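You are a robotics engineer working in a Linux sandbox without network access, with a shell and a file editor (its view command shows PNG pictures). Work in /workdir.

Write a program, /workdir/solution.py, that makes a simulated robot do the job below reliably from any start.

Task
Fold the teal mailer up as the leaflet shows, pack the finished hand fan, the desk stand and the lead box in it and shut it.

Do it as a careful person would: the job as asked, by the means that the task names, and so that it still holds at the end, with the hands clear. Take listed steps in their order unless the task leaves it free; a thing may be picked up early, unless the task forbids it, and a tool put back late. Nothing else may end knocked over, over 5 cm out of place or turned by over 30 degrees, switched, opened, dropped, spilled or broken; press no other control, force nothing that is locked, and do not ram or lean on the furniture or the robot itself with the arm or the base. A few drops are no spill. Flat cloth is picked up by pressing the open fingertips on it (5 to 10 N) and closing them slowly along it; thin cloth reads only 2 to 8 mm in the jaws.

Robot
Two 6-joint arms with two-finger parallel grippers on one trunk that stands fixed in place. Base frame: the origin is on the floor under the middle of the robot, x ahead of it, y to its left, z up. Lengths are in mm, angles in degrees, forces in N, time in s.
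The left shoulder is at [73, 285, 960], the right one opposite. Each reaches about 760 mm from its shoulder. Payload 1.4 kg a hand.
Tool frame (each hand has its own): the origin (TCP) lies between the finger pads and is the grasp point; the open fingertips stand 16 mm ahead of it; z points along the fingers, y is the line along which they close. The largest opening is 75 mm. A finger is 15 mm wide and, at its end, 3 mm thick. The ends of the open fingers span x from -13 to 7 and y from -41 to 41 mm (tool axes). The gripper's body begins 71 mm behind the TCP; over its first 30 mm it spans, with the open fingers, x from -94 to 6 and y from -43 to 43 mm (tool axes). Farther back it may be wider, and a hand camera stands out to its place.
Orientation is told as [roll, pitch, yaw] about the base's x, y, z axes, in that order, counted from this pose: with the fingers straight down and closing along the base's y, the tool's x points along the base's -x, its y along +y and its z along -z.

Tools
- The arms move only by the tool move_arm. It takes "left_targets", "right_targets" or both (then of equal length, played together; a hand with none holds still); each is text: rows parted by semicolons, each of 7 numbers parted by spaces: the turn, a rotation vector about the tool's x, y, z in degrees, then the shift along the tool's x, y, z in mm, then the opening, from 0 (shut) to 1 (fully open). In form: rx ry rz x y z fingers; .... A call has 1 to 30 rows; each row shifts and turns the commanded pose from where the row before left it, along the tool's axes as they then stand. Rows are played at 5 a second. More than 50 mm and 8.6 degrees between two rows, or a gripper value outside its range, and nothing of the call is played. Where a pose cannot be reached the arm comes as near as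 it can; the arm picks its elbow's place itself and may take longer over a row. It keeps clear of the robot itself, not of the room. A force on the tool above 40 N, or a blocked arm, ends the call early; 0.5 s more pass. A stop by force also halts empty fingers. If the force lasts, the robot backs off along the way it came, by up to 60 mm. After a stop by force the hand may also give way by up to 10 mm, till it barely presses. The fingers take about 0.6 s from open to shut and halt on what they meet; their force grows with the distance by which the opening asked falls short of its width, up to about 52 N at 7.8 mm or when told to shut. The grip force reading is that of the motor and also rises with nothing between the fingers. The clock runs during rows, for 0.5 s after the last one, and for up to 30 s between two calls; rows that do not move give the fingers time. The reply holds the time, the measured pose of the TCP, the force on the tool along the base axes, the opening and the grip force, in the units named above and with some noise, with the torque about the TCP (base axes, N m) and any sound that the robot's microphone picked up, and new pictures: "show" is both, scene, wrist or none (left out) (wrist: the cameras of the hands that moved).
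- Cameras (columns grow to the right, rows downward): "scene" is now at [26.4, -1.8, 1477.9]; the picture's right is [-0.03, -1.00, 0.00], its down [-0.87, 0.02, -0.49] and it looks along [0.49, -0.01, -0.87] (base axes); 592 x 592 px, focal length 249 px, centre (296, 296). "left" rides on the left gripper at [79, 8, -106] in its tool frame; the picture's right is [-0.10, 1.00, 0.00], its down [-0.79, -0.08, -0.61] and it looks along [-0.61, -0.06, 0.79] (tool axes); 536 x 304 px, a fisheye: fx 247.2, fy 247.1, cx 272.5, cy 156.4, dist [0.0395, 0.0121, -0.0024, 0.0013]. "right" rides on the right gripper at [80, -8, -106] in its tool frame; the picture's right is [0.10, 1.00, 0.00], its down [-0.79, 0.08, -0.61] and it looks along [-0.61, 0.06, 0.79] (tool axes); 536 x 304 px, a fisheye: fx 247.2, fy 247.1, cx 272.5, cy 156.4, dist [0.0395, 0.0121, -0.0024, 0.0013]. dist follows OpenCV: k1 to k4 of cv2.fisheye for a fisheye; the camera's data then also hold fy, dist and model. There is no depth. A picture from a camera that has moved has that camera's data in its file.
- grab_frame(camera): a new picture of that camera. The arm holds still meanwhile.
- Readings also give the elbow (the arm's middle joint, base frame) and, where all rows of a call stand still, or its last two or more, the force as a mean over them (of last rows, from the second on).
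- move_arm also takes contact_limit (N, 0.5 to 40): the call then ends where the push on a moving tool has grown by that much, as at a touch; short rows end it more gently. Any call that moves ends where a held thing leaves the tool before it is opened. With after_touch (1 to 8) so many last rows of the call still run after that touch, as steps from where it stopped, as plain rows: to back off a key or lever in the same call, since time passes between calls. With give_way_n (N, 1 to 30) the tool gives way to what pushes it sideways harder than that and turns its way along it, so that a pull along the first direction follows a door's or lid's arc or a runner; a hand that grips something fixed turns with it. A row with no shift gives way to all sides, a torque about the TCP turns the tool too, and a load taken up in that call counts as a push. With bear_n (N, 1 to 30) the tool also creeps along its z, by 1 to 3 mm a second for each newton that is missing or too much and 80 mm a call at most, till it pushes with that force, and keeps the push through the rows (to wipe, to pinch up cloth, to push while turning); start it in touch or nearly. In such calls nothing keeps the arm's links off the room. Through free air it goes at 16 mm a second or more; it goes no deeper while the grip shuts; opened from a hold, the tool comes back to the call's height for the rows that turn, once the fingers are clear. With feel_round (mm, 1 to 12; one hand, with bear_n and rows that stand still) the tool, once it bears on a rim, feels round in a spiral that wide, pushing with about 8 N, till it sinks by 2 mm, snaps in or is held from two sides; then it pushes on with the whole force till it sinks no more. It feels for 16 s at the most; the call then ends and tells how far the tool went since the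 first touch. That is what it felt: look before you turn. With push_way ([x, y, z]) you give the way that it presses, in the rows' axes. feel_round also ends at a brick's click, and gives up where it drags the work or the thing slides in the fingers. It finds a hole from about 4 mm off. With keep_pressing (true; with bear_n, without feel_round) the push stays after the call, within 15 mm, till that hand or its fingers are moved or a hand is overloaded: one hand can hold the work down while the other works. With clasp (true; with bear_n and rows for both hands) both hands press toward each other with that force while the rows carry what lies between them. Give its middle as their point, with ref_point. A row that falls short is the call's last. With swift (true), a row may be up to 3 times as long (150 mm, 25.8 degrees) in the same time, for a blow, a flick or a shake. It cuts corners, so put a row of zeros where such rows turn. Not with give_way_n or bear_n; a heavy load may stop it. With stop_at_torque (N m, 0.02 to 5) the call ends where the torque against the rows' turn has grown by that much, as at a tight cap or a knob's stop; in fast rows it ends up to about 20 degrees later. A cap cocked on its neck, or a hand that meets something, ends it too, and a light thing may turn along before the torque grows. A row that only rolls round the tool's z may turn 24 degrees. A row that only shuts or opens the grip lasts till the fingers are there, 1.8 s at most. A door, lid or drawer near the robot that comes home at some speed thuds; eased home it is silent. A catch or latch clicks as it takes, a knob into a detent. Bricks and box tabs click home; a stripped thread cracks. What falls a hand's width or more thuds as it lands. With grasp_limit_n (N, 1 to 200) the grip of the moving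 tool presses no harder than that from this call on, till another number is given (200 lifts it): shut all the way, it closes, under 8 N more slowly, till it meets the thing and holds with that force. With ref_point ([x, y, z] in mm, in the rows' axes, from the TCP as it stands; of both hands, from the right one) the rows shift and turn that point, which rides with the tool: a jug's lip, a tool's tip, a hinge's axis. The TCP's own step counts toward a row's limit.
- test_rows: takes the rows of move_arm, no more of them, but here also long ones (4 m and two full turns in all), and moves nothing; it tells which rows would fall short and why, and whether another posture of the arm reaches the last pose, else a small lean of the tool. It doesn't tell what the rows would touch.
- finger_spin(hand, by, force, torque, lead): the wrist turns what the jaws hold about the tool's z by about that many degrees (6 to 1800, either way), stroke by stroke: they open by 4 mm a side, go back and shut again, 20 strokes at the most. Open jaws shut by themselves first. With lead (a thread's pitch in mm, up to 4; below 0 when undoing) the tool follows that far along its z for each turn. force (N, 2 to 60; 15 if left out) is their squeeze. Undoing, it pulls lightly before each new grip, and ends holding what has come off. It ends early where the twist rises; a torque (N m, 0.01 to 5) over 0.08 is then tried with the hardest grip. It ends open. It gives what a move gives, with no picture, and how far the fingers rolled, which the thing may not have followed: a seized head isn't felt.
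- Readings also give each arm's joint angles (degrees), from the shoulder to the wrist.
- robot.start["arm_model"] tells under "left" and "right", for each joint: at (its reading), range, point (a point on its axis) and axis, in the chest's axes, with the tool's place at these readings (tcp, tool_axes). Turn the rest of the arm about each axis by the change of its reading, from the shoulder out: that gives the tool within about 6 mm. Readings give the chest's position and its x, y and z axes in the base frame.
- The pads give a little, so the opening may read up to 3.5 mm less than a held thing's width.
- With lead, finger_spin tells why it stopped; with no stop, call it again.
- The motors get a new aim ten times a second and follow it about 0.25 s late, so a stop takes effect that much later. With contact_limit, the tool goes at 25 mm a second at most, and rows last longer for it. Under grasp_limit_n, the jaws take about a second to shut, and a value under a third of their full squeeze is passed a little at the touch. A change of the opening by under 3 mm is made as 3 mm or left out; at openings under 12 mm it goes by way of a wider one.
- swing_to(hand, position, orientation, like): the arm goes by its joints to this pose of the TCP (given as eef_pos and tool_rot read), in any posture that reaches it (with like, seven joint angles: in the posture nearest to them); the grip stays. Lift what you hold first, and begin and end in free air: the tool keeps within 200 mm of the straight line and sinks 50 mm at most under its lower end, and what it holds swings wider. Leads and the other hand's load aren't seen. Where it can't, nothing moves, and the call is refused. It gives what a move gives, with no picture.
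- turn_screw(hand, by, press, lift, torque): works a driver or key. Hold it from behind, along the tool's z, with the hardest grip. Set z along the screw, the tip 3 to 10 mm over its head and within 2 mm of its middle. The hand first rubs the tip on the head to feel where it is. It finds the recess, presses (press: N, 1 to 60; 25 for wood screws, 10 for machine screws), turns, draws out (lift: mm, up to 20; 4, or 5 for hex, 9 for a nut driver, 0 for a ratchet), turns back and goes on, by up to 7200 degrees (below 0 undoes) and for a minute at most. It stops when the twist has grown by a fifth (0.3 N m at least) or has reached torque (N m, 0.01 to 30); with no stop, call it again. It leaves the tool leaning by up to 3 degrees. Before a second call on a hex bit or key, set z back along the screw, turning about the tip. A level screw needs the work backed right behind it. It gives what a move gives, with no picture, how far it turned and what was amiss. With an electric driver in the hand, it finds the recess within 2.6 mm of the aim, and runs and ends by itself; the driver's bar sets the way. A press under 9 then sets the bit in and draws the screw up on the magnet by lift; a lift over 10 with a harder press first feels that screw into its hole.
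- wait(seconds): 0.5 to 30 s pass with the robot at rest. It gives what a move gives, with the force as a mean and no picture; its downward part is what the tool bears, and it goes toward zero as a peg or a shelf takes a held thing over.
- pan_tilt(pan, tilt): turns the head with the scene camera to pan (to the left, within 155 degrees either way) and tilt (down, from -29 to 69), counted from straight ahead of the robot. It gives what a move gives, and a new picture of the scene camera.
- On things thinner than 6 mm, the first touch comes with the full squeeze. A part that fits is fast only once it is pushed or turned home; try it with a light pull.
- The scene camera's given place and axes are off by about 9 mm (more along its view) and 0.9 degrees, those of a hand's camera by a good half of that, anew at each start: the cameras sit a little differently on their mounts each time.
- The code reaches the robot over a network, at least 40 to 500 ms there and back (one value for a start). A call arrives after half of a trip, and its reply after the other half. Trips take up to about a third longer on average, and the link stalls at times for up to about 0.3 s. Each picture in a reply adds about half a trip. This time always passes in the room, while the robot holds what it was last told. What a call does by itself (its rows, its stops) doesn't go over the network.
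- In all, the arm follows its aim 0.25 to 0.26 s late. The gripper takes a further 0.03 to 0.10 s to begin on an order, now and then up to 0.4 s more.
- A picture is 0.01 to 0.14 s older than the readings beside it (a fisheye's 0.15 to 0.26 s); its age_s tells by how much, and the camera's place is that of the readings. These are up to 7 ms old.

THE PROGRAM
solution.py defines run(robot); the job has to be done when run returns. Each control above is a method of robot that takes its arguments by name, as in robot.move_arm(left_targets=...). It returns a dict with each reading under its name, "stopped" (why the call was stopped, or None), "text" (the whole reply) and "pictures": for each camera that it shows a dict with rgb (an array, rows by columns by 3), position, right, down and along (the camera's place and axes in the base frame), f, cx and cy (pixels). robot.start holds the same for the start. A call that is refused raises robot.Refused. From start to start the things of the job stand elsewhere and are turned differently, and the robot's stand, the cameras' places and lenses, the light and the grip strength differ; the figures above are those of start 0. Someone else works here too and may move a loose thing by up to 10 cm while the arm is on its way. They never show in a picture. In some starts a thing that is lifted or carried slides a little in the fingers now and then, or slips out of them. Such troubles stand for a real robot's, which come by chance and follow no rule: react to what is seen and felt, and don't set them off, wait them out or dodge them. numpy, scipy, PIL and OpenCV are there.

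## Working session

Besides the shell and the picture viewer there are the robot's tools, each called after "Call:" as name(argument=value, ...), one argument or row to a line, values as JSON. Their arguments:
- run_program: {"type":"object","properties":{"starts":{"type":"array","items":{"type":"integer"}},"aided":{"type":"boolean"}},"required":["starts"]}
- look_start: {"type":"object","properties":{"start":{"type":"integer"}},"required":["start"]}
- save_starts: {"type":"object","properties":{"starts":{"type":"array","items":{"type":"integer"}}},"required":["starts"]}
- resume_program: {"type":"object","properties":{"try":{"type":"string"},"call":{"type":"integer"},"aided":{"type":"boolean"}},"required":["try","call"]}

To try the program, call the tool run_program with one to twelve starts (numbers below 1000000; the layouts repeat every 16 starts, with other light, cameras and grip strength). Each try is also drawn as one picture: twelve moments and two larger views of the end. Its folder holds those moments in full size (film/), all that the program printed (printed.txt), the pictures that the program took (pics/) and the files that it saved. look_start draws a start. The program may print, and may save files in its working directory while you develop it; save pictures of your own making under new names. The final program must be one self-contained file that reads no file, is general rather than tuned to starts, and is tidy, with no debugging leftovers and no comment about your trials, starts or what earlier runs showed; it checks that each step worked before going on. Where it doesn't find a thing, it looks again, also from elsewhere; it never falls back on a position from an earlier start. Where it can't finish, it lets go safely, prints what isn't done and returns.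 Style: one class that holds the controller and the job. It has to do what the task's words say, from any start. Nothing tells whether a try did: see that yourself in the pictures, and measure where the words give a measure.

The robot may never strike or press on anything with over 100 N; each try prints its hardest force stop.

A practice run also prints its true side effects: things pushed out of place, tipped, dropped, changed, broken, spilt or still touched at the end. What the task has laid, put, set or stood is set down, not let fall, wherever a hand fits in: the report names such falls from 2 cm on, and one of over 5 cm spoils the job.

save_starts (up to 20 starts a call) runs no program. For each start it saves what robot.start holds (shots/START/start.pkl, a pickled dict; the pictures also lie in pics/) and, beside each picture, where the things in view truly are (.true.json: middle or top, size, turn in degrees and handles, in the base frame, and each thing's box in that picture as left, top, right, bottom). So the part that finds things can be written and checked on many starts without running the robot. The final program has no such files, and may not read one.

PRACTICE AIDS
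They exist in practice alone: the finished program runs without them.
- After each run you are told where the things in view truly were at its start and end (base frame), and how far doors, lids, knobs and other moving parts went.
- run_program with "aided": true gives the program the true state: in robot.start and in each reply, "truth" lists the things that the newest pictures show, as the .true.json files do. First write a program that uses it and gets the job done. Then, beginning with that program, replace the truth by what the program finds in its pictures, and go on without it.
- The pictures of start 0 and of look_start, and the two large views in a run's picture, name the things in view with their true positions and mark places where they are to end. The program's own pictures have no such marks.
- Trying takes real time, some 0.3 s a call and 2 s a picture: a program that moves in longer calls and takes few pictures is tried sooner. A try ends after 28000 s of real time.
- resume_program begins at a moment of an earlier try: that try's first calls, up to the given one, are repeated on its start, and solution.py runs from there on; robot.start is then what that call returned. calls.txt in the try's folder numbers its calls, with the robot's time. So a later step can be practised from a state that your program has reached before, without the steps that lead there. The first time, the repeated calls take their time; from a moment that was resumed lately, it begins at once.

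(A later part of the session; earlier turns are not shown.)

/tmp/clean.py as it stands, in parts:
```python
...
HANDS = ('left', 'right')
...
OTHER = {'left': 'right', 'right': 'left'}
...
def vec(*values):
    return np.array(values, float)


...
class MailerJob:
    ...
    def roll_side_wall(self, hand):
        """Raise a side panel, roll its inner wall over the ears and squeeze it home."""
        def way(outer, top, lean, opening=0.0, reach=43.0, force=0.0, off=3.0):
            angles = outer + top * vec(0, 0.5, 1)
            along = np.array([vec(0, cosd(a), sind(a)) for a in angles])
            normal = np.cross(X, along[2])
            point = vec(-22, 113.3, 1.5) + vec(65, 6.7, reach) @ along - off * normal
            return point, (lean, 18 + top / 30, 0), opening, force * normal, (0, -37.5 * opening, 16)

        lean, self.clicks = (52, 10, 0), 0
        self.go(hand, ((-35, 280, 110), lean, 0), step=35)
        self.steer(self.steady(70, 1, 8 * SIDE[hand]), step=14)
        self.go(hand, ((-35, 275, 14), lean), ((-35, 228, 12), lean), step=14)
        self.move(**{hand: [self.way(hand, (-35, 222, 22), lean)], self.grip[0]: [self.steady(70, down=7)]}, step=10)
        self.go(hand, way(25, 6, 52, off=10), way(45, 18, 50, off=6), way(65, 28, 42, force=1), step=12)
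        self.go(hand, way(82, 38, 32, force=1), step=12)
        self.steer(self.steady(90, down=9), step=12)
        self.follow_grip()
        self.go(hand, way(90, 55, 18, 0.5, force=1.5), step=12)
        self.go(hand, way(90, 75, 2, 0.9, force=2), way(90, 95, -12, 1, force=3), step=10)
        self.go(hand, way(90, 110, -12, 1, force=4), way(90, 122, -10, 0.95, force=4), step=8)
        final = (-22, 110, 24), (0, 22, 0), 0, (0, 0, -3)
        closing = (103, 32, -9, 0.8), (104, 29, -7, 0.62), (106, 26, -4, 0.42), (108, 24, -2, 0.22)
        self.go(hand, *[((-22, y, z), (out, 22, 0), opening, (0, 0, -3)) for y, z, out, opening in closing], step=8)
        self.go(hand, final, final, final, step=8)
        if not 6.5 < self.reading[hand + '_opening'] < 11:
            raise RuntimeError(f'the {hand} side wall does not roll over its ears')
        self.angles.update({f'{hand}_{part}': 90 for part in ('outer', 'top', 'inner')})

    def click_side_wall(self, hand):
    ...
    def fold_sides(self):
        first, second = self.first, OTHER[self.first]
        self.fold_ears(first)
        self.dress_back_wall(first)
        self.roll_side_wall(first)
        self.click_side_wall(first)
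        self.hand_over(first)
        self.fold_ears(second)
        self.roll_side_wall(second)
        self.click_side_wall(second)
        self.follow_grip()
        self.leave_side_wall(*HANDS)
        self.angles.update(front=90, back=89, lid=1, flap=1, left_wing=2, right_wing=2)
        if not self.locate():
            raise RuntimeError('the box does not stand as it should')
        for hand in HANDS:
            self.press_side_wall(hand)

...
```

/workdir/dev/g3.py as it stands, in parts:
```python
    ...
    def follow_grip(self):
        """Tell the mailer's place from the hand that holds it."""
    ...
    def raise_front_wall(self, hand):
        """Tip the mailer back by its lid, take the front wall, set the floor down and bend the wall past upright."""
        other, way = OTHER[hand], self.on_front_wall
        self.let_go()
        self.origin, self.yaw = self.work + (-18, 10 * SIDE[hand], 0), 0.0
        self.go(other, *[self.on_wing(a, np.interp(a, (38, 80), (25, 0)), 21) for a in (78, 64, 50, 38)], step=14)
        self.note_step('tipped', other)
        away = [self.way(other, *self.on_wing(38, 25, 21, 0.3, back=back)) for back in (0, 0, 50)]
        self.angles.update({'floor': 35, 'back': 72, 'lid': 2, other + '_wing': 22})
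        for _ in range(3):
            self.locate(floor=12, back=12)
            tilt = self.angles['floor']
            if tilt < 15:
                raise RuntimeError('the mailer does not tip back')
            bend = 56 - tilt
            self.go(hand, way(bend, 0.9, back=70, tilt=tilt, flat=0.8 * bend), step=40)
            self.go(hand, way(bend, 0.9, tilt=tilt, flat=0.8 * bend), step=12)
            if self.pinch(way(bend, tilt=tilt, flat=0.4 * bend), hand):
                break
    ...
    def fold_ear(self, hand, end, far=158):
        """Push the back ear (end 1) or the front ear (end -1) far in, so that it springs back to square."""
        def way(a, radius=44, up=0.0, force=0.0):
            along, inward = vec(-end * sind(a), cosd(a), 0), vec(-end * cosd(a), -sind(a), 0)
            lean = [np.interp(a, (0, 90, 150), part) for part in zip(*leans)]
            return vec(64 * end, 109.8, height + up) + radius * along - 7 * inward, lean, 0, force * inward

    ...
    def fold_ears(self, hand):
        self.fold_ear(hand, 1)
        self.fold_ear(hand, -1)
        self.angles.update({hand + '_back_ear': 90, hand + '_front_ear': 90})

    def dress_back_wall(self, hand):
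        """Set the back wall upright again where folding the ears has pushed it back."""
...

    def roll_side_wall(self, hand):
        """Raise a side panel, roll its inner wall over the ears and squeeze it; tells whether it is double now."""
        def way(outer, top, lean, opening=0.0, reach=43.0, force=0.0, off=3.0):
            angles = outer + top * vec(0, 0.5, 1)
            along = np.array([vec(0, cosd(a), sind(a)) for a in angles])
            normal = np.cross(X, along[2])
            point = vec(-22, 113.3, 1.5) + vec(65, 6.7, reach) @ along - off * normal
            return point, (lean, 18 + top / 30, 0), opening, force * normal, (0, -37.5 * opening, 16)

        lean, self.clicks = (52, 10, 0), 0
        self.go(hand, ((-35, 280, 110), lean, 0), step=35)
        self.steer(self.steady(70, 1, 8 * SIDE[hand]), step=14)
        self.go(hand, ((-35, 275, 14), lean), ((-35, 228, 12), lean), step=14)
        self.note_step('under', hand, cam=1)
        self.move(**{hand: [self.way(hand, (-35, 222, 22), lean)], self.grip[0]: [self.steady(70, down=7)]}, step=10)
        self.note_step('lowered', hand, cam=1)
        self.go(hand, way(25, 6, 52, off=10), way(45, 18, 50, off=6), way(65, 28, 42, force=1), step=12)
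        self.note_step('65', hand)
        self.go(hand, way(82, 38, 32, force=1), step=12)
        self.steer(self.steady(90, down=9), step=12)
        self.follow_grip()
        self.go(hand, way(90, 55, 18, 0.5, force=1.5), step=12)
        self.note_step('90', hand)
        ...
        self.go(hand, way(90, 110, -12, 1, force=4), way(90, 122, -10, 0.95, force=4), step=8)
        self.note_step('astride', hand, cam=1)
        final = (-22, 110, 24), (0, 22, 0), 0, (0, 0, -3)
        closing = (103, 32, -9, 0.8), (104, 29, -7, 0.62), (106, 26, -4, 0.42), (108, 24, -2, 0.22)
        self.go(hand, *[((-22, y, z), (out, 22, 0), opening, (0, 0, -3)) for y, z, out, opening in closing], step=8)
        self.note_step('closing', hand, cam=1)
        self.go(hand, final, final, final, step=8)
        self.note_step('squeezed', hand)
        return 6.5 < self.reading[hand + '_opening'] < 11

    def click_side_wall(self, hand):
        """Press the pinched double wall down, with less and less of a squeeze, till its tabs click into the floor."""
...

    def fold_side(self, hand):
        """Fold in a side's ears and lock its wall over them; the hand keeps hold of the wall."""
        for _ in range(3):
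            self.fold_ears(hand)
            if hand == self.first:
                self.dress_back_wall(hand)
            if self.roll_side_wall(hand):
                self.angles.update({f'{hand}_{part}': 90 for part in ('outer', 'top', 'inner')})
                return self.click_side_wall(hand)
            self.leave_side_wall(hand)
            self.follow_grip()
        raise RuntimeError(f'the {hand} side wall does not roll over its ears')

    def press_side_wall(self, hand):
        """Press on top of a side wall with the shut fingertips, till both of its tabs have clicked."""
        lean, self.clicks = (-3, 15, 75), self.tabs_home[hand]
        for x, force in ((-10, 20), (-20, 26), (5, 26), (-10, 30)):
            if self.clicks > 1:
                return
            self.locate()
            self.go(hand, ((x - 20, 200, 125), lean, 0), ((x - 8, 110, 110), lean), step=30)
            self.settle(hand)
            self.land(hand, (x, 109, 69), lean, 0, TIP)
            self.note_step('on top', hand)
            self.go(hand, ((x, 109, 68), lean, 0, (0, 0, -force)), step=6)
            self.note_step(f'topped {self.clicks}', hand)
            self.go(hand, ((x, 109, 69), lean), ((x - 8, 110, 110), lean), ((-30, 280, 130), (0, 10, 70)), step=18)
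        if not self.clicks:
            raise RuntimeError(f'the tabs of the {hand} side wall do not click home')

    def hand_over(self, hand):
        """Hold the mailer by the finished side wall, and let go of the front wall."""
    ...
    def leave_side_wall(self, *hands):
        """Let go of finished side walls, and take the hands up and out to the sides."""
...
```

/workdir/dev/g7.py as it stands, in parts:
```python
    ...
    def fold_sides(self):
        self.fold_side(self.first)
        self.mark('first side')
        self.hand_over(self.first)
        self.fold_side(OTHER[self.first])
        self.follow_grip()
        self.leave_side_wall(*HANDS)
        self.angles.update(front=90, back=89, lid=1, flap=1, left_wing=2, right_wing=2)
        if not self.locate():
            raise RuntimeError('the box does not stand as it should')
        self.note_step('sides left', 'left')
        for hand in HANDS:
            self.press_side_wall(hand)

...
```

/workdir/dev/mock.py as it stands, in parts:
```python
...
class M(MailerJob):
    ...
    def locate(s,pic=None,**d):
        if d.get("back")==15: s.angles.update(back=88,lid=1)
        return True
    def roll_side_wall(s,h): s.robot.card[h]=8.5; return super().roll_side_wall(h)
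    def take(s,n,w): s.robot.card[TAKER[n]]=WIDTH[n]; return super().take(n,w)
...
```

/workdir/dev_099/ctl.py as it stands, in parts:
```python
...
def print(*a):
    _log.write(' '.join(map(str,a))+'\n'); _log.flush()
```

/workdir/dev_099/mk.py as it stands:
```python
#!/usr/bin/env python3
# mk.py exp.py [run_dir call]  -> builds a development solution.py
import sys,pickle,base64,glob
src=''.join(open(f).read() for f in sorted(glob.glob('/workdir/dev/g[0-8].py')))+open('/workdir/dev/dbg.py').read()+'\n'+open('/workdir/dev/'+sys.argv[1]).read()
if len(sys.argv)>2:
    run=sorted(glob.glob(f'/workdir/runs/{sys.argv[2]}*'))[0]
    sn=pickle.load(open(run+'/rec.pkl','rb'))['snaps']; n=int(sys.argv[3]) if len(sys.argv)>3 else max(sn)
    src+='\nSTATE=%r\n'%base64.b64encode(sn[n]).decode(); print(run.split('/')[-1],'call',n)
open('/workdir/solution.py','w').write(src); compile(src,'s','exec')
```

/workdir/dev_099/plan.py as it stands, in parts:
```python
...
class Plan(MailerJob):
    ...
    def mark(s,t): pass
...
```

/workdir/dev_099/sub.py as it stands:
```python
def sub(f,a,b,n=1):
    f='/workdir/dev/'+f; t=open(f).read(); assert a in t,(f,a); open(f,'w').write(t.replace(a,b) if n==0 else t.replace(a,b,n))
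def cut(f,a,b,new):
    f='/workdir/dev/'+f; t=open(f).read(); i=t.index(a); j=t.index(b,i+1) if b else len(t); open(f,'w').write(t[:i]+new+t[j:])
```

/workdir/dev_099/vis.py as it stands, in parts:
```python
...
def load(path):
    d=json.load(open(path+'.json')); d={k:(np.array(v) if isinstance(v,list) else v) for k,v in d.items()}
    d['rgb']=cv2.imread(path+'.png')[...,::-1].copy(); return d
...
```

```bash
cd /workdir; cut -c1-200 runs/101_start63/log.txt | head -70; python3 - <<'E'
import pickle,numpy as np
d=pickle.load(open('runs/101_start63/rec.pkl','rb'))
for x in d['rec']:
    if x['n']>258:
        r=x['r']; T={t['name'].replace('teal mailer ',''):t for t in (r.get('truth') or [])}
        m=T.get('teal mailer')
        s=f"{x['n']} {x['control'][:5]} "
        if m: s+=f" box {m['centre'][0]:.0f} {m['centre'][1]:.0f} {m['yaw']+90:.0f} tilt {m['tilt']}"
        for k in ('right front ear','right back ear','right outer wall','right wall top','right inner wall'):
            if k in T: s+=f" {''.join(w[0] for w in k.split())}={T[k]['now']:.0f}"
        if 'left_wrist_force' in r: s+=f" Fr={np.round(r['right_wrist_force']).astype(int).tolist()}"
        if x['n']<292: print(s)
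E
```

```text
  grip says [377.4 -34.5 740. ] -2.6
[260] left it: r [ -32.2 -279.9  129.3] e=[-2.8  0.1 -0.7] r=1.7 F=[-1.6 -0.3 -1.1] o=74.9
[262] ear 1 137: r [ 35.3 -81.2  39.2] e=[6.9 1.8 7.2] r=2.3 F=[-1.4 -0.6  2.5] o=0.0
[263] ear 1 153: r [ 44.7 -74.8  34.4] e=[ 5.  -2.4  2.4] r=1.1 F=[-2.3 -1.2  0.9] o=0.0
[264] ear 1 160: r [ 49.  -73.7  34.4] e=[ 6.1 -3.1  2.4] r=1.3 F=[-2.1 -1.5  1.6] o=0.0
[265] ear 1: r [ 49.1 -73.5  34.1] e=[ 6.2 -2.9  2.1] r=1.3 F=[-1.3 -0.7  1.2] o=0.0
[266] ear left: r [   2.4 -183.2   97. ] e=[2.4 1.8 2. ] r=1.4 F=[-0.4  0.3 -1.3] o=0.0
[268] ear -1 150: r [-32.6 -85.9  42.4] e=[-4.2 -2.9 -2.6] r=0.9 F=[-0.5 -2.1  1.1] o=0.0
[269] ear -1 161: r [-38.1 -81.3  41.5] e=[-5.3 -3.2 -3.5] r=1.4 F=[ 0.5 -3.9  2.4] o=0.0
[270] ear -1: r [-38.2 -80.8  41.4] e=[-5.5 -2.7 -3.6] r=1.5 F=[-0.4 -2.3  1.6] o=0.0
[271] ear left: r [   3.5 -188.6   96.2] e=[ 3.5 -3.6  1.2] r=1.2 F=[-1.8  0.7 -0.9] o=0.0
[274] under: r [ -37.5 -229.7    9.8] e=[-2.5 -1.7 -2.2] r=0.4 F=[ 1.2 -0.6 -1.6] o=0.0
[275] lowered: r [ -33.7 -224.1   18.6] e=[ 1.3 -2.1 -3.4] r=0.6 F=[ 0.1 -0.5 -1.6] o=0.0
[276] 65: r [ -20.9 -140.3  113.4] e=[1.1 2.5 3.3] r=1.8 F=[ 2.4 -0.3 -0.6] o=0.0
  grip says [378.2 -34.  740. ] -2.4
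[279] 90: r [-27.6 -91.9  91.7] e=[-6.6  2.6 -2.2] r=2.3 F=[-2.1 -0.9 -0.2] o=38.0
[280] over: r [ -30.4 -103.8   70.4] e=[-6.9 -1.9 -7.5] r=2.3 F=[-1.  -1.   0.1] o=75.0
[281] astride: r [ -33.9 -122.5   47.7] e=[-10.8 -18.   -7.8] r=4.3 F=[ 0.5  1.9 -0.3] o=71.0
[282] closing: r [ -30.2 -115.2   18.2] e=[-8.2 -7.2 -5.8] r=2.3 F=[ 1.5  1.  -1. ] o=16.7
[283] squeezed: r [ -29.1 -114.5   17.6] e=[-7.1 -4.5 -6.4] r=1.7 F=[1.3 0.7 0.4] o=2.0
  grip says [377.8 -33.1 740. ] -2.4
[287] ear 1 135: r [ 34.3 -82.1  40.5] e=[5.9 1.  8.5] r=2.2 F=[-1.6 -1.1  2.8] o=0.0
[288] ear 1 157: r [ 47.  -74.3  35.5] e=[ 7.3 -1.9  3.5] r=1.0 F=[-2.3 -0.8  1.2] o=0.0
[289] ear 1: r [ 47.3 -74.3  35. ] e=[ 7.6 -1.8  3. ] r=1.4 F=[-1.6 -1.7  2.4] o=0.0
[290] ear left: r [   1.6 -183.2   98. ] e=[1.6 1.8 3. ] r=1.3 F=[ 0.5 -1.  -1.2] o=0.0
[292] ear -1 155: r [-35.1 -82.7  42.2] e=[-6.7  0.4 -2.8] r=1.2 F=[-0.2 -2.5  1.6] o=0.0
[293] ear -1 160: r [-37.6 -81.7  42.2] e=[-8.  -0.3 -2.8] r=1.9 F=[-0.4 -3.1  0.9] o=0.0
[294] ear -1: r [-37.8 -81.5  42.2] e=[-8.2 -0.1 -2.8] r=2.0 F=[ 0.  -3.3  1.1] o=0.0
[295] ear left: r [   3.4 -186.8   95.5] e=[ 3.4 -1.8  0.5] r=1.2 F=[-2.   0.2  0.1] o=0.0
[298] under: r [ -36.4 -228.1   11.3] e=[-1.4 -0.1 -0.7] r=0.6 F=[ 2.1 -0.9 -2.1] o=0.0
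[299] lowered: r [ -33.6 -223.1   19.6] e=[ 1.4 -1.1 -2.4] r=0.5 F=[ 1.2 -1.9 -2. ] o=0.0
[300] 65: r [ -21.  -138.1  112.5] e=[1.  4.7 2.4] r=1.6 F=[ 1.2  0.2 -1. ] o=0.0
  grip says [378.4 -32.2 740. ] -2.2
[303] 90: r [-27.7 -91.8  92.4] e=[-6.7  2.7 -1.5] r=2.2 F=[-1.9 -1.2  0. ] o=38.0
[304] over: r [ -32.  -103.6   70.2] e=[-8.6 -1.6 -7.7] r=2.4 F=[-1.  -1.2 -0.9] o=75.0
[305] astride: r [ -31.9 -117.6   48.4] e=[ -8.7 -13.2  -7.1] r=3.5 F=[ 0.2  1.6 -0.8] o=71.0
[306] closing: r [ -29.9 -114.5   16.6] e=[-7.9 -6.5 -7.4] r=2.3 F=[ 1.2  1.9 -0.6] o=16.7
[307] squeezed: r [ -28.9 -114.5   16.7] e=[-6.9 -4.5 -7.3] r=2.0 F=[2.4 1.  0.1] o=2.0
  grip says [378.4 -31.4 740. ] -2.2
[311] ear 1 149: r [ 44.9 -81.5  53.3] e=[16.5  1.5 21.3] r=5.8 F=[-1.6 -2.8  4.9] o=0.0
[312] ear 1 162: r [ 51.9 -76.6  53.6] e=[18.6  0.9 21.6] r=5.5 F=[-3.2 -2.8  5.2] o=0.0
[313] ear 1: r [ 52.7 -76.2  53.4] e=[19.4  1.3 21.4] r=5.4 F=[-2.2 -3.2  4.4] o=0.0
[314] ear left: r [   3.1 -181.    97.6] e=[3.1 4.  2.6] r=1.5 F=[-0.1 -0.5 -1.2] o=0.0
[316] ear -1 154: r [-34.9 -84.6  44.3] e=[-6.5 -1.6 -0.7] r=1.4 F=[-0.8 -1.5  1.5] o=0.0
[317] ear -1 162: r [-39.  -81.3  43.6] e=[-8.5 -0.8 -1.4] r=1.9 F=[ 0.1 -2.1  1.7] o=0.0
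[318] ear -1: r [-39.  -80.9  43.6] e=[-8.5 -0.4 -1.4] r=2.0 F=[-1.1 -2.3  0.5] o=0.0
[319] ear left: r [  -5.6 -188.4   90.2] e=[-5.6 -3.4 -4.8] r=1.2 F=[-2.7  1.  -0.8] o=0.0
[322] under: r [ -36.5 -229.5   10.9] e=[-1.5 -1.5 -1.1] r=0.7 F=[ 0.6 -1.6 -1.7] o=0.0
[323] lowered: r [ -32.8 -223.2   20.4] e=[ 2.2 -1.2 -1.6] r=0.7 F=[ 1.6 -1.2 -2.2] o=0.0
[324] 65: r [ -22.3 -137.6  113. ] e=[-0.3  5.2  2.9] r=1.6 F=[ 0.4 -0.5 -0.5] o=0.0
  grip says [380.2 -31.2 740. ] -1.8
[327] 90: r [-27.5 -91.9  91.1] e=[-6.5  2.6 -2.8] r=2.1 F=[-1.9 -0.5 -0.6] o=38.0
[328] over: r [ -31.7 -103.4   70.2] e=[-8.3 -1.4 -7.7] r=2.2 F=[-1.6 -1.3  0.1] o=75.0
[329] astride: r [ -34.9 -122.1   47.4] e=[-11.8 -17.6  -8.1] r=4.5 F=[ 1.4  1.1 -0.4] o=71.0
[330] closing: r [ -29.6 -115.9   16.3] e=[-7.6 -7.9 -7.7] r=2.4 F=[ 2.2  1.9 -1.4] o=16.1
[331] squeezed: r [ -28.2 -114.5   16.4] e=[-6.2 -4.5 -7.6] r=1.8 F=[2.1 1.6 0.6] o=2.0
  grip says [380.3 -30.5 740. ] -1.7
EXC RuntimeError('the right side wall does not roll over its ears') ['run:2052', 'exp:2075', 'fold_side:1206']
== MARK end call 333 t 639.5
259 move_  box 382 -38 -3 tilt 0 rfe=92 rbe=94 row=-0 rwt=32 riw=-1 Fr=[1, 1, 0]
260 move_  box 382 -38 -3 tilt 0 rwt=32 riw=-1 Fr=[-2, 0, -1]
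261 move_  box 382 -38 -3 tilt 0 rbe=94 rwt=32 riw=-1 Fr=[-3, 1, 1]
262 move_  box 382 -38 -3 tilt 0 rfe=63 rbe=140 row=0 rwt=32 Fr=[-1, 0, 2]
263 move_  box 382 -38 -3 tilt 0 rfe=63 rbe=149 row=-0 rwt=32 Fr=[-2, -1, 1]
264 move_  box 382 -38 -3 tilt 0 rfe=63 rbe=156 row=-0 rwt=32 Fr=[-2, -1, 2]
265 wait  box 383 -38 -3 tilt 0 rfe=63 rbe=156 row=-0 rwt=32 Fr=[-1, -1, 1]
266 move_  box 383 -38 -3 tilt 0 rfe=50 row=-0 rwt=32 riw=-1 Fr=[0, 0, -1]
267 move_  box 383 -38 -3 tilt 0 rfe=50 rwt=32 riw=-1 Fr=[1, 0, -1]
268 move_  box 383 -38 -3 tilt 0 rfe=160 rbe=94 row=-0 rwt=32 riw=-1 Fr=[-1, -2, 1]
269 move_  box 383 -38 -3 tilt 0 rfe=172 rbe=94 row=-0 rwt=32 riw=-1 Fr=[0, -4, 2]
270 wait  box 382 -38 -3 tilt 0 rfe=172 rbe=94 row=-0 rwt=32 riw=-1 Fr=[0, -2, 2]
271 move_  box 382 -38 -3 tilt 0 rfe=100 row=-0 rwt=32 riw=-1 Fr=[-2, 1, -1]
272 move_  box 382 -38 -3 tilt 0 rwt=32 riw=-1 Fr=[-2, 0, 0]
273 move_  box 380 -38 -4 tilt 8 row=-0 rwt=32 riw=-1 Fr=[-2, 2, 1]
274 move_  box 379 -39 -5 tilt 9 rfe=100 row=-0 rwt=32 riw=-1 Fr=[1, -1, -2]
275 move_  box 381 -39 -3 tilt 0 rfe=100 row=1 rwt=32 riw=0 Fr=[0, 0, -2]
276 move_  box 383 -38 -3 tilt 0 rfe=100 rbe=94 row=2 riw=-1 Fr=[2, 0, -1]
277 move_  box 383 -38 -3 tilt 0 rfe=100 rbe=94 row=2 rwt=33 Fr=[0, -1, -1]
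278 move_  box 383 -38 -3 tilt 0 rfe=100 rbe=94 row=2 rwt=33 Fr=[1, 0, -1]
279 move_  box 383 -38 -3 tilt 0 rfe=100 rbe=94 row=2 rwt=33 Fr=[-2, -1, 0]
280 move_  box 383 -38 -3 tilt 0 rfe=100 rbe=94 row=2 rwt=33 Fr=[-1, -1, 0]
281 move_  box 383 -38 -3 tilt 0 rfe=100 rbe=94 row=2 rwt=33 riw=-1 Fr=[1, 2, 0]
282 move_  box 383 -38 -3 tilt 0 rfe=100 rbe=94 row=2 rwt=33 riw=-1 Fr=[2, 1, -1]
283 move_  box 382 -37 -3 tilt 0 rfe=91 rbe=94 row=2 rwt=33 riw=-1 Fr=[1, 1, 0]
284 move_  box 383 -37 -3 tilt 0 rfe=92 rbe=94 row=2 rwt=33 riw=-1 Fr=[0, 1, 0]
285 move_  box 383 -37 -3 tilt 0 rwt=33 riw=-1 Fr=[-3, 0, 0]
286 move_  box 383 -37 -3 tilt 0 rbe=94 row=2 rwt=33 riw=-1 Fr=[-2, 1, 0]
287 move_  box 383 -37 -3 tilt 0 rfe=92 rbe=139 row=2 rwt=33 Fr=[-2, -1, 3]
288 move_  box 383 -37 -3 tilt 0 rfe=92 rbe=153 row=2 rwt=33 Fr=[-2, -1, 1]
289 wait  box 383 -37 -3 tilt 0 rfe=92 rbe=153 row=2 rwt=33 Fr=[-2, -2, 2]
290 move_  box 383 -37 -3 tilt 0 rfe=92 row=2 rwt=33 riw=-1 Fr=[0, -1, -1]
291 move_  box 383 -37 -3 tilt 0 rfe=92 row=2 rwt=33 riw=-1 Fr=[2, -1, 0]
```

```bash
cd /workdir && python3 - <<'E'
import pickle,numpy as np,glob,re
for run in sorted(glob.glob('runs/100_start*')+glob.glob('runs/099_start*')):
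    d=pickle.load(open(run+'/rec.pkl','rb')); R={x['n']:x for x in d['rec']}; log=open(run+'/log.txt').read()
    out=run[-11:]
    for m in re.finditer(r'\[(\d+)\] 65: (\w) \[(.*?)\] e=\[(.*?)\].*?F=\[(.*?)\]',log):
        n=int(m[1]); side={'l':'left','r':'right'}[m[2]]
        out+=f' | {m[2]}'
        for k in (n-1,n,n+1):
            T={t['name'].replace('teal mailer ',''):t for t in (R[k]['r'].get('truth') or [])}
            out+=' ('+','.join(f"{T[f'{side} {p}']['now']:.0f}" if f'{side} {p}' in T else '?' for p in ('outer wall','wall top','inner wall'))+')'
        out+=' e'+re.sub(' +',' ',m[4])
    print(out)
E
ls runs/101_start63/film
```

```text
099_start44 | l (10,7,6) (68,7,6) (90,7,6) e-7.1 3.3 -2.1 | r (12,7,6) (70,7,6) (90,9,7) e-1.8 0.2 -1.6
099_start49 | r (8,7,7) (71,7,6) (90,10,8) e-5. 0.2 -2.8 | l (?,?,6) (?,?,6) (?,?,6) e-1.5 -0.4 -1.9
099_start50 | l (9,6,6) (68,7,6) (90,6,5) e-0.8 1.3 -1.9 | r (11,6,5) (70,7,6) (90,9,7) e-0.1 0.5 -0.9
099_start51 | r (8,6,6) (67,7,6) (89,6,6) e-4. -1.7 -1.5 | l (10,6,5) (68,7,6) (90,9,7) e-2.1 1.3 -2.9
099_start52 | r (8,6,6) (68,7,6) (90,7,5) e-3.6 0.2 -4.2 | l (12,7,7) (71,7,6) (90,9,8) e 0. -0.7 -0.9
099_start53 | r (10,7,6) (68,7,6) (90,6,5) e-5.3 0.3 -1.1 | l (10,5,5) (69,7,6) (90,7,6) e-0. -0.3 -0.3
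099_start54 | l (8,6,5) (68,7,6) (90,6,5) e-5.8 -0.3 -2.9 | r (11,6,6) (70,7,6) (90,8,7) e-1.8 -0.8 -2. 
099_start55 | r (8,5,5) (66,7,6) (88,6,6) e-4.8 -1.5 -2.4 | l (10,6,5) (69,7,6) (90,8,7) e 0.5 -0.5 0.7
099_start56 | r (10,6,6) (70,7,6) (90,8,7) e-3.8 -0.2 -3.9 | l (?,5,5) (?,7,6) (?,6,6) e-0.9 -0.7 -0.1
099_start57 | r (9,6,5) (66,7,6) (89,6,6) e-7.1 -1.7 -3.  | l (10,5,5) (67,7,6) (90,6,5) e-3.2 0.5 -2.4
099_start58 | r (10,7,7) (68,2,1) (91,7,6) e-2.5 -7.9 -9.7 | l (10,5,5) (70,7,6) (90,9,7) e-0.6 -0.2 -1.6
099_start59 | r (9,6,6) (68,7,6) (90,6,5) e-3.6 0. -2.8 | l (10,6,5) (69,7,6) (90,7,6) e-0.4 -1.2 0.3
100_start51 | r (9,7,7) (69,7,6) (90,7,6) e-3.2 0.6 -0.4 | l (11,6,5) (69,7,6) (90,8,7) e-2.7 0.4 -1.3
100_start57 | r (9,6,5) (67,7,6) (90,6,6) e-5.7 -0.1 -3.2 | l (10,5,5) (69,7,6) (90,8,7) e-2. 0.4 -1.8
100_start60 | l (8,5,5) (66,8,7) (89,6,6) e-4.6 0.7 -1.3 | r (11,6,5) (70,7,6) (90,10,8) e-0.5 -1.5 -1.1
100_start61 | r (8,6,6) (68,6,6) (90,7,5) e-5.8 -2. -3.1 | l (10,5,5) (69,7,6) (91,8,7) e 0.8 -0.2 -1.6
100_start62 | l (10,6,6) (69,7,6) (90,7,6) e-4.5 1.5 -1.2 | r (10,5,5) (68,7,6) (90,6,5) e 0.7 -0.3 -0.2
100_start63 | l (10,8,7) (70,6,6) (90,10,8) e-5.2 2. -3.4 | r (6,?,8) (-1,?,-1) (-1,?,-1) e-0.5 1.7 3.6
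100_start64 | l (8,6,5) (67,7,6) (89,6,5) e-5.3 1.3 -0.4 | r (10,6,5) (70,7,6) (90,8,7) e-0.9 -0.4 -1.6
100_start65 | r (9,7,7) (69,7,6) (90,7,6) e-6.3 0.2 -1.5 | l (?,?,5) (?,?,6) (?,?,7) e-0.1 1.3 -1.4
100_start66 | l (9,6,6) (66,7,6) (90,6,6) e-2.9 0.9 -1.8 | r (10,6,5) (69,7,6) (90,7,6) e-0.9 0. -0.5
100_start67 | r (9,7,7) (70,7,6) (90,7,6) e-3.2 1. -1.4 | l (9,5,4) (67,7,6) (90,6,5) e-1. -1.5 -1.7
100_start68 | r (9,6,6) (68,7,6) (90,7,6) e-1.3 -2.4 -1.9 | l (11,6,6) (69,7,6) (90,8,6) e-1.7 0.3 2.8
100_start69 | r (10,6,6) (68,7,6) (90,6,5) e-4. -0.4 -0.8 | l (10,5,5) (68,7,6) (90,7,6) e-0.5 0.3 -1.8
00_0s.png
01_22s.png
02_49s.png
03_90s.png
04_116s.png
05_152s.png
06_192s.png
07_242s.png
08_303s.png
09_419s.png
10_517s.png
11_640s.png
```

View /workdir/runs/101_start63/film.png

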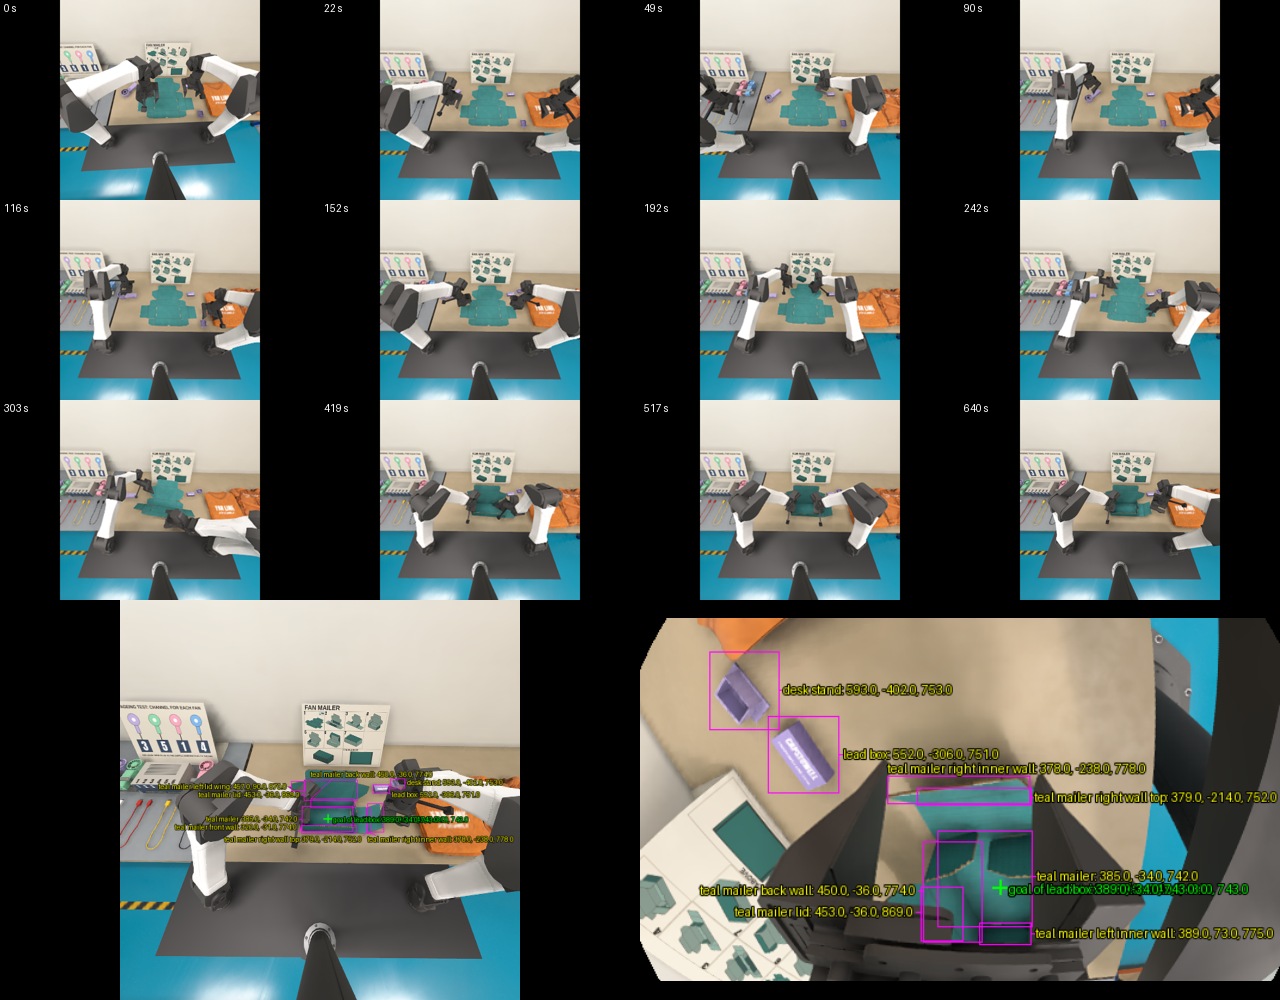

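```bash
cd /workdir && python3 - <<'E'
exec(open('/workdir/dev/sub.py').read())
sub('g3.py',"""    def roll_side_wall(self, hand):
        \"\"\"Raise a side panel, roll its inner wall over the ears and squeeze it; tells whether it is double now.\"\"\"
""","""    def roll_side_wall(self, hand, bent):
        \"\"\"Raise a side panel, roll its inner wall over the ears and squeeze it; tells whether it is double now.

        The inner wall is already bent up by so many degrees.
        \"\"\"
""")
sub('g3.py',"angles = outer + top * vec(0, 0.5, 1)","angles = outer + max(top, bent) * vec(0, 0.5, 1)")
sub('g3.py',"point = vec(-22, 113.3, 1.5) + vec(65, 6.7, reach) @ along - off * normal","point = vec(-22, 113.3, 1.5) + vec(65, 6.7, 43 - bent / 5 * (outer < 80)) @ along - off * normal")
sub('g3.py',"opening=0.0, reach=43.0, force=0.0, off=3.0):","opening=0.0, force=0.0, off=3.0):")
sub('g3.py',"((-35, 228, 12), lean), step=14)","((-35, 228 - bent / 3, 12), lean), step=14)")
sub('g3.py',"self.way(hand, (-35, 222, 22), lean)","self.way(hand, (-35, 222 - bent / 3, 22), lean)")
sub('g3.py',"""        for _ in range(3):
            self.fold_ears(hand)""","""        for bent in (0, 42, 50):
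            self.fold_ears(hand)""")
sub('g3.py',"if self.roll_side_wall(hand):","if self.roll_side_wall(hand, bent):")
E
sed -i 's/def roll_side_wall(s,h): s.robot.card\[h\]=8.5; return super().roll_side_wall(h)/def roll_side_wall(s,h,b): s.robot.card[h]=8.5; return super().roll_side_wall(h,b)/' dev/mock.py
cat > dev/e61.py <<'E'

def exp(s):
    s.snap=lambda:0
    s.leave_side_wall('right'); s.follow_grip()
    s.fold_ear('right',-1)
    print(s.roll_side_wall('right',42))
    s.click_side_wall('right')
    s.follow_grip(); s.leave_side_wall(*HANDS)
    s.angles.update(front=90, back=89, lid=1, flap=1, left_wing=2, right_wing=2,right_outer=90,right_top=90,right_inner=90)
    print(s.locate(), s.tabs_home)
E
grep -n "reach=" dev/g3.py; python3 dev/mk.py e61.py 100_start63 258
```

```text
100_start63 call 258
```

Call:
resume_program(
  try="100_start63",
  call=258,
  aided=true,
)

```text
start 63: the program ran to its end; ended at 528 s after 34 calls; force stops 0; side effects: none; picture: runs/102_start63/film.png
truly, at the start (base frame, mm): teal mailer middle [362.0, -72.0, 741.0], turned -90.0 degrees; finished hand fan middle [521.0, 265.0, 762.0], turned -39.0 degrees; teal mailer inside top [366.0, -72.0, 743.0], turned -90.0 degrees; desk stand middle [258.0, -361.0, 753.0], turned -4.0 degrees; lead box middle [552.0, -306.0, 751.0], turned 95.0 degrees; teal mailer right outer wall middle [361.0, -218.0, 741.0], turned to 0.0 degrees (shut 90.0, open 0.0); teal mailer right wall top middle [361.0, -254.0, 741.0], turned to 0.0 degrees (shut 90.0, open 0.0); teal mailer right front ear middle [266.0, -211.0, 741.0], turned to -0.0 degrees (shut 90.0, open 0.0); teal mailer right inner wall middle [361.0, -289.0, 741.0], turned to 0.0 degrees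 (shut 90.0, open 0.0); teal mailer left front ear middle [267.0, 67.0, 741.0], turned to -0.0 degrees (shut 90.0, open 0.0); teal mailer right back ear middle [457.0, -211.0, 741.0], turned to 0.0 degrees (shut 90.0, open 0.0); teal mailer front wall middle [266.0, -72.0, 741.0], turned to 0.0 degrees (shut 90.0, open 0.0); teal mailer left outer wall middle [362.0, 74.0, 741.0], turned to 0.0 degrees (shut 90.0, open 0.0); teal mailer left wall top middle [363.0, 110.0, 741.0], turned to 0.0 degrees (shut 90.0, open 0.0); teal mailer left inner wall middle [363.0, 145.0, 741.0], turned to 0.0 degrees (shut 90.0, open 0.0); teal mailer back wall middle [459.0, -73.0, 741.0], turned to -0.0 degrees (shut 90.0, open 0.0)
truly, at the end (base frame, mm): teal mailer middle [379.0, -34.0, 741.0], turned -90.0 degrees; finished hand fan middle [520.0, 318.0, 762.0], turned -88.0 degrees; teal mailer inside top [383.0, -34.0, 743.0], turned -90.0 degrees; desk stand middle [593.0, -402.0, 753.0], turned 105.0 degrees; lead box middle [552.0, -306.0, 751.0], turned 95.0 degrees; teal mailer right inner wall middle [379.0, -237.0, 781.0], turned to -0.2 degrees (shut 90.0, open 0.0); teal mailer right wall top middle [379.0, -214.0, 754.0], turned to 40.4 degrees (shut 90.0, open 0.0); teal mailer left lid wing middle [446.0, 92.0, 870.0], turned to -0.4 degrees (shut 90.0, open 0.0); teal mailer right lid wing middle [446.0, -161.0, 870.0], turned to 0.1 degrees (shut 90.0, open 0.0); teal mailer left wall top middle [379.0, 76.0, 807.0], turned to 81.0 degrees (shut 90.0, open 0.0); teal mailer right outer wall middle [379.0, -180.0, 747.0], turned to 8.9 degrees (shut 90.0, open 0.0); teal mailer right front ear middle [344.0, -144.0, 773.0], turned to 90.8 degrees (shut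 90.0, open 0.0); teal mailer left outer wall middle [379.0, 79.0, 774.0], turned to 89.6 degrees (shut 90.0, open 0.0); teal mailer left front ear middle [344.0, 76.0, 773.0], turned to 89.6 degrees (shut 90.0, open 0.0); teal mailer left inner wall middle [379.0, 72.0, 776.0], turned to 98.2 degrees (shut 90.0, open 0.0); teal mailer right back ear middle [415.0, -143.0, 774.0], turned to 93.4 degrees (shut 90.0, open 0.0)
truly, parts that move: teal mailer right outer wall turns from 90 (shut) to 0 (open) degrees: 0 at the start, -0.1 to 32.2 on the way, 8.9 at the end; teal mailer right wall top turns from 90 (shut) to 0 (open) degrees: 0 at the start, 0 to 81.8 on the way, 40.4 at the end; teal mailer right front ear turns from 90 (shut) to 0 (open) degrees: -0 at the start, -0 to 172 on the way, 90.8 at the end; teal mailer right inner wall turns from 90 (shut) to 0 (open) degrees: 0 at the start, -0.7 to 10.1 on the way, -0.2 at the end; teal mailer left front ear turns from 90 (shut) to 0 (open) degrees: -0 at the start, -0 to 89.6 on the way, 89.6 at the end; teal mailer right back ear turns from 90 (shut) to 0 (open) degrees: 0 at the start, 0 to 93.6 on the way, 93.4 at the end; teal mailer front wall turns from 90 (shut) to 0 (open) degrees: 0 at the start, 0 to 91.2 on the way, 91.2 at the end; teal mailer left outer wall turns from 90 (shut) to 0 (open) degrees: 0 at the start, 0 to 90 on the way, 89.6 at the end
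```

```bash
cd /workdir && cat > dev/tr3.py <<'E'
import pickle,sys,numpy as np
d=pickle.load(open(f'/workdir/runs/{sys.argv[1]}/rec.pkl','rb'))
for x in d['rec']:
    if int(sys.argv[2])<=x['n']<=int(sys.argv[3]):
        r=x['r']; T={t['name'].replace('teal mailer ',''):t for t in (r.get('truth') or [])}
        m=T.get('teal mailer')
        s=f"{x['n']} {x['control'][:5]} "
        if m: s+=f" box {m['centre'][0]:.0f} {m['centre'][1]:.0f} {m['yaw']+90:.0f} tilt {m['tilt']}"
        for k in ('right front ear','right back ear','right outer wall','right wall top','right inner wall'):
            if k in T: s+=f" {''.join(w[0] for w in k.split())}={T[k]['now']:.0f}"
        if 'left_wrist_force' in r: s+=f" Fr={np.round(r['right_wrist_force']).astype(int).tolist()}"
        print(s)
E
python3 dev/tr3.py 102_start63 265 280; cut -c1-150 runs/102_start63/log.txt | sed -n 6,18p; grep -n "def trace" -A22 dev/dbg.py
```

```text
265 move_  box 382 -38 -3 tilt 0 rfe=99 row=-0 rwt=32 riw=-1 Fr=[-2, 1, 0]
266 move_  box 382 -38 -3 tilt 0 rwt=32 riw=-1 Fr=[-1, 1, -1]
267 move_  box 380 -37 -4 tilt 9 row=-0 rwt=32 riw=-1 Fr=[-2, 2, 0]
268 move_  box 379 -38 -5 tilt 9 rfe=99 row=-0 rwt=32 riw=-1 Fr=[1, -1, -1]
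269 move_  box 381 -38 -3 tilt 1 rfe=99 rbe=94 row=3 rwt=36 riw=2 Fr=[2, -1, -1]
270 move_  box 383 -37 -3 tilt 1 rfe=99 rbe=94 row=32 rwt=82 riw=10 Fr=[1, -2, -2]
271 move_  box 383 -37 -3 tilt 1 rfe=99 rbe=94 row=9 riw=-0 Fr=[0, 0, -2]
272 move_  box 383 -37 -3 tilt 1 rfe=99 rbe=94 row=9 riw=-0 Fr=[0, 0, -2]
273 move_  box 383 -37 -3 tilt 1 rfe=99 rbe=94 row=9 rwt=41 Fr=[-2, -1, 0]
274 move_  box 383 -37 -3 tilt 0 rfe=99 rbe=94 row=9 rwt=41 riw=-0 Fr=[-2, -2, 0]
275 move_  box 383 -37 -3 tilt 0 rfe=99 rbe=94 row=9 rwt=41 riw=-0 Fr=[0, 2, 0]
276 move_  box 383 -37 -3 tilt 0 rfe=100 rbe=94 row=9 rwt=41 riw=-0 Fr=[2, 1, -2]
277 move_  box 383 -36 -3 tilt 0 rfe=91 rbe=94 row=9 rwt=41 riw=-0 Fr=[2, 1, 0]
278 move_  box 383 -36 -3 tilt 0 rfe=92 rbe=94 row=9 rwt=41 riw=-0 Fr=[-2, 2, 30]
279 move_  box 383 -36 -3 tilt 0 rfe=92 rbe=94 row=9 rwt=41 riw=-0 Fr=[-1, 4, 22]
280 move_  box 383 -36 -3 tilt 0 rfe=91 rbe=94 row=9 rwt=41 riw=-0 Fr=[-3, 1, 1]
[268] under: r [ -38.5 -213.8    9.3] e=[-3.5  0.2 -2.7] r=0.6 F=[ 0.9 -0.7 -1. ] o=0.0
[269] lowered: r [ -32.8 -209.3   18.7] e=[ 2.2 -1.3 -3.3] r=0.9 F=[ 1.6 -0.9 -1.4] o=0.0
[270] 65: r [ -21.3 -134.7  100.6] e=[ 0.7 -0.7 -0.5] r=1.3 F=[ 0.8 -2.4 -1.8] o=0.0
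  grip says [378.6 -33.4 740. ] -2.3
[273] 90: r [-28.4 -91.2  91.7] e=[-7.4  3.4 -2.2] r=1.9 F=[-1.8 -1.1  0.4] o=38.0
[274] over: r [ -31.9 -103.6   69.2] e=[-8.5 -1.7 -8.7] r=2.4 F=[-1.6 -1.6  0.1] o=75.0
[275] astride: r [ -34.7 -120.9   47.3] e=[-11.5 -16.4  -8.3] r=4.1 F=[0.  1.6 0. ] o=71.0
[276] closing: r [ -28.9 -113.5   17.6] e=[-6.9 -5.5 -6.4] r=2.2 F=[ 2.3  1.  -1.5] o=16.7
[277] squeezed: r [ -29.1 -113.8   16.3] e=[-7.1 -3.8 -7.7] r=1.8 F=[ 1.8  0.9 -0.2] o=2.0
False
[279] pressed 13 0: r [ -32.8 -116.8    2.4] e=[-10.8  -6.8 -13.9] r=6.0 F=[-1.3  3.5 22.4] o=2.8
[280] relaxed: r [ -23.6 -111.2    6. ] e=[9.1 5.6 3.6] r=2.2 F=[-3.1  0.8  1.2] o=2.0
[284] pressed 13 0: r [ -28.9 -116.3   31.6] e=[-6.9 -6.3 -6.1] r=3.4 F=[-2.9  0.8 22.6] o=2.8
61:    def traced(s,e):
62-        import traceback; print('EXC' if type(e)!=RuntimeError else 'at',repr(e),[f'{f.name}:{f.lineno}' for f in traceback.extract_tb(e.__traceback__)])
63-    def truebox(s):
64-        m=s.truth['teal mailer']; s.origin=vec(*m['centre'][:2],TABLE)+getattr(s,'dO',0); s.yaw=m['yaw']+90+getattr(s,'dY',0)
65-    def located(s,shown,belied,doubts):
66-        m=s.truth.get('teal mailer')
67-        if not m: return print('  locate',s.origin[:2],round(s.yaw,1),round(shown,2),round(belied,2),{k:round(s.angles[k]) for k in doubts})
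68-        yaw=m['yaw']+90; o=vec(*m['centre'][:2],TABLE)+turn(Z,yaw)@vec(-64*(1-cosd(m['tilt'])),0,0)
69-        def tr(k): return m['tilt'] if k=='floor' else s.truth.get({'front':'front wall','back':'back wall','flap':'tuck flap'}.get(k,k.replace('_wing',' lid wing').replace('_',' ')),{}).get('now',0)
70-        print(f'  locate[{s.ncall}] d=',(s.origin-o-getattr(s,'dO',0))[:2],round(s.yaw-yaw-getattr(s,'dY',0),1),'q',round(shown,2),round(belied,2),' '.join(f"{k}={tr(k):.0f}{s.angles[k]-tr(k):+.0f}" for k in doubts),*(() if ACTIVE else ('| box',*(int(v) for v in m['centre']),int(yaw),m['tilt'],' '.join(f"{''.join(w[0] for w in k.split()).replace('llw','lwing').replace('rlw','rwing')}={v['now']:.0f}" for k,v in sorted(s.truth.items()) if 'now' in v and v.get('n',0)>=s.ncall-2 and abs(v['now'])>=2),s.tabs())))
71-    def spotted(s,name,pic,x,shown,belied):
72-        t=s.truth.get(name)
73-        if not t: return print('  spot',name,pic['name'],x,round(shown,2),round(belied,2))
74-        per=360 if name==FAN else 180
75-        print(f'  spot[{s.ncall}]',name,pic['name'],x,'d=',x[:2]-t['centre'][:2]-getattr(s,'dO',vec(0,0))[:2],round((x[2]-t['yaw']+per/2)%per-per/2,1),'q',round(shown,2),round(belied,2))
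76-    def seated(s,name,x,shown,belied,solids,pose):
77-        t=s.truth.get(name); v=np.vstack(solids(x)); v0=np.vstack(solids(x*0))
78-        ax=pose[1]@(turn(Y,x[2])@s.seat[1]).T; c=pose[0]-ax@(s.seat[0]+(x[0],0,x[1]))+ax@vec(0,0,{FAN:22,STAND:13,LEAD_BOX:11}[name])
79-        print(f'  seat[{s.ncall}]',name,x,'q',round(shown,2),round(belied,2),*(('d=',(c-vec(*t['centre'])-getattr(s,'dO',0))@ax,'tilt',t['tilt']) if t else ()))
80-    def survey(s):
81-        if s.truth: s.tie()
82-        super().survey()
83-    def items(s):
--
97:def trace(s,rows=1):
98-    """Split calls into few rows each and print the truth after every one."""
99-    whole=s.play
100-    def play(aims,**o):
101-        n=len(next(iter(aims.values()))); done=0
102-        for i in range(0,n,rows):
103-            r,k=whole({h:a[i:i+rows] for h,a in aims.items()},**o); done+=k
104-            T={t['name'].replace('teal mailer ',''):t for t in r['truth']}; m=T['teal mailer']
105-            print(f"   ~{s.ncall} box {m['centre'][0]:.0f} {m['centre'][1]:.0f} {m['yaw']+90:.0f} l={T['lid']['now']:.0f} f={T['tuck flap']['now']:.0f}",'front',s.where('left',(0,-37.5*s.opening['left']-1,16)),'rear',s.where('left',(0,37.5*s.opening['left']+1,16)),'r',s.where('right'),vec(*r['left_wrist_force']).round(),vec(*r['right_wrist_force']).round())
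106-            if r['stopped']: break
107-        return r,done
108-    s.play=play
109-def untrace(s): del s.play
```

```bash
cd /workdir && python3 - <<'E'
exec(open('/workdir/dev/sub.py').read())
sub('g3.py',"""    def roll_side_wall(self, hand, bent):
        \"\"\"Raise a side panel, roll its inner wall over the ears and squeeze it; tells whether it is double now.

        The inner wall is already bent up by so many degrees.
        \"\"\"
""","""    def roll_side_wall(self, hand):
        \"\"\"Raise a side panel, roll its inner wall over the ears and squeeze it home.\"\"\"
""")
sub('g3.py',"angles = outer + max(top, bent) * vec(0, 0.5, 1)","angles = outer + top * vec(0, 0.5, 1)")
sub('g3.py',"vec(65, 6.7, 43 - bent / 5 * (outer < 80))","vec(65, 6.7, 43)")
sub('g3.py',"228 - bent / 3","228")
sub('g3.py',"222 - bent / 3","222")
sub('g3.py',"""        return 6.5 < self.reading[hand + '_opening'] < 11
""","""        if not 6.5 < self.reading[hand + '_opening'] < 11:
            raise RuntimeError(f'the {hand} side wall does not roll over its ears')
        self.angles.update({f'{hand}_{part}': 90 for part in ('outer', 'top', 'inner')})
""")
cut('g3.py',"    def fold_side(self, hand):","    def press_side_wall(self, hand):","")
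sub('g7.py',"""        self.fold_side(self.first)
        self.mark('first side')
        self.hand_over(self.first)
        self.fold_side(OTHER[self.first])
""","""        first, second = self.first, OTHER[self.first]
        self.fold_ears(first)
        self.dress_back_wall(first)
        self.roll_side_wall(first)
        self.click_side_wall(first)
        self.mark('first side')
        self.hand_over(first)
        self.fold_ears(second)
        self.roll_side_wall(second)
        self.click_side_wall(second)
""")
E
sed -i 's/def roll_side_wall(s,h,b): s.robot.card\[h\]=8.5; return super().roll_side_wall(h,b)/def roll_side_wall(s,h): s.robot.card[h]=8.5; return super().roll_side_wall(h)/' dev/mock.py
diff dev_099/g3.py dev/g3.py; diff dev_099/g7.py dev/g7.py; diff dev_099/g5.py dev/g5.py; python3 dev/mock.py | tail -2 | cut -c1-300; python3 dev/final.py /tmp/clean.py
```

```text
82c82,84
<             return far + 90 - (math.degrees(math.atan2(x, y) + math.asin(ahead / max(math.hypot(x, y), 20))) + 90) % 360
---
>             if math.hypot(x, y) < 28:                        # caught near the crease
>                 return 75
>             return far + 90 - (math.degrees(math.atan2(x, y) + math.asin(ahead / math.hypot(x, y))) + 90) % 360
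104a107
>             self.follow_grip()
137c140
<         def way(outer, top, lean, opening=0.0, reach=43.0, force=0.0, off=3.0):
---
>         def way(outer, top, lean, opening=0.0, force=0.0, off=3.0):
141c144
<             point = vec(-22, 113.3, 1.5) + vec(65, 6.7, reach) @ along - off * normal
---
>             point = vec(-22, 113.3, 1.5) + vec(65, 6.7, 43) @ along - off * normal
215,216c218
<         self.go(other, self.on_front_wall(90, 0.3), self.on_front_wall(90, 0.3),
<                 self.on_front_wall(90, 0.3, back=50), step=20)
---
>         self.go(other, *[self.on_front_wall(90, 0.3, back=back) for back in (0, 0, 70)], step=20)
174c174
<                   right=[backstop(1.5), backstop(2.5)], step=8)
---
>                   right=[backstop(1), backstop(1.5)], step=8)
177c177
<             self.move(left=[way(lid, 106, 52, 6.5, 2)], step=8)
---
>             self.move(left=[way(lid, 106, 52, 6, 2)], step=8)
183,184c183,184
<             self.move(left=[way(73, 106, 52, 6.5, 4.5), self.on_top(74, 30, 58, 5), self.on_top(77, 12, 72, 4.5)],
<                       right=[backstop(2.5), backstop(0)], step=8)
---
>             self.move(left=[way(73, 106, 52, 6, 4.5), self.on_top(74, 30, 58, 5), self.on_top(77, 12, 72, 4.5)],
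>                       right=[backstop(1.5), backstop(0)], step=8)
right 45 375 578 {'lift_lid': (-9, 219), 'bend_back_wall': (-1, 35), 'leave_side_wall': (31, 14, 9.2, 'block', 'tf', [-18.0, -99.0, 60.0]), 'lay': (19, 136, 0.0, 'f-root', 'fw', [-17.0, -2.0, 26.0]), 'fold_flap': (7, 194), 'tuck_wings': (2, 173), 'tuck_flap': (2, 213)}
unused methods set() unused attrs set()
unknown self. set()
unused top set()
1884 lines; longest [119, 120, 120, 120, 120] over 120: 0
```

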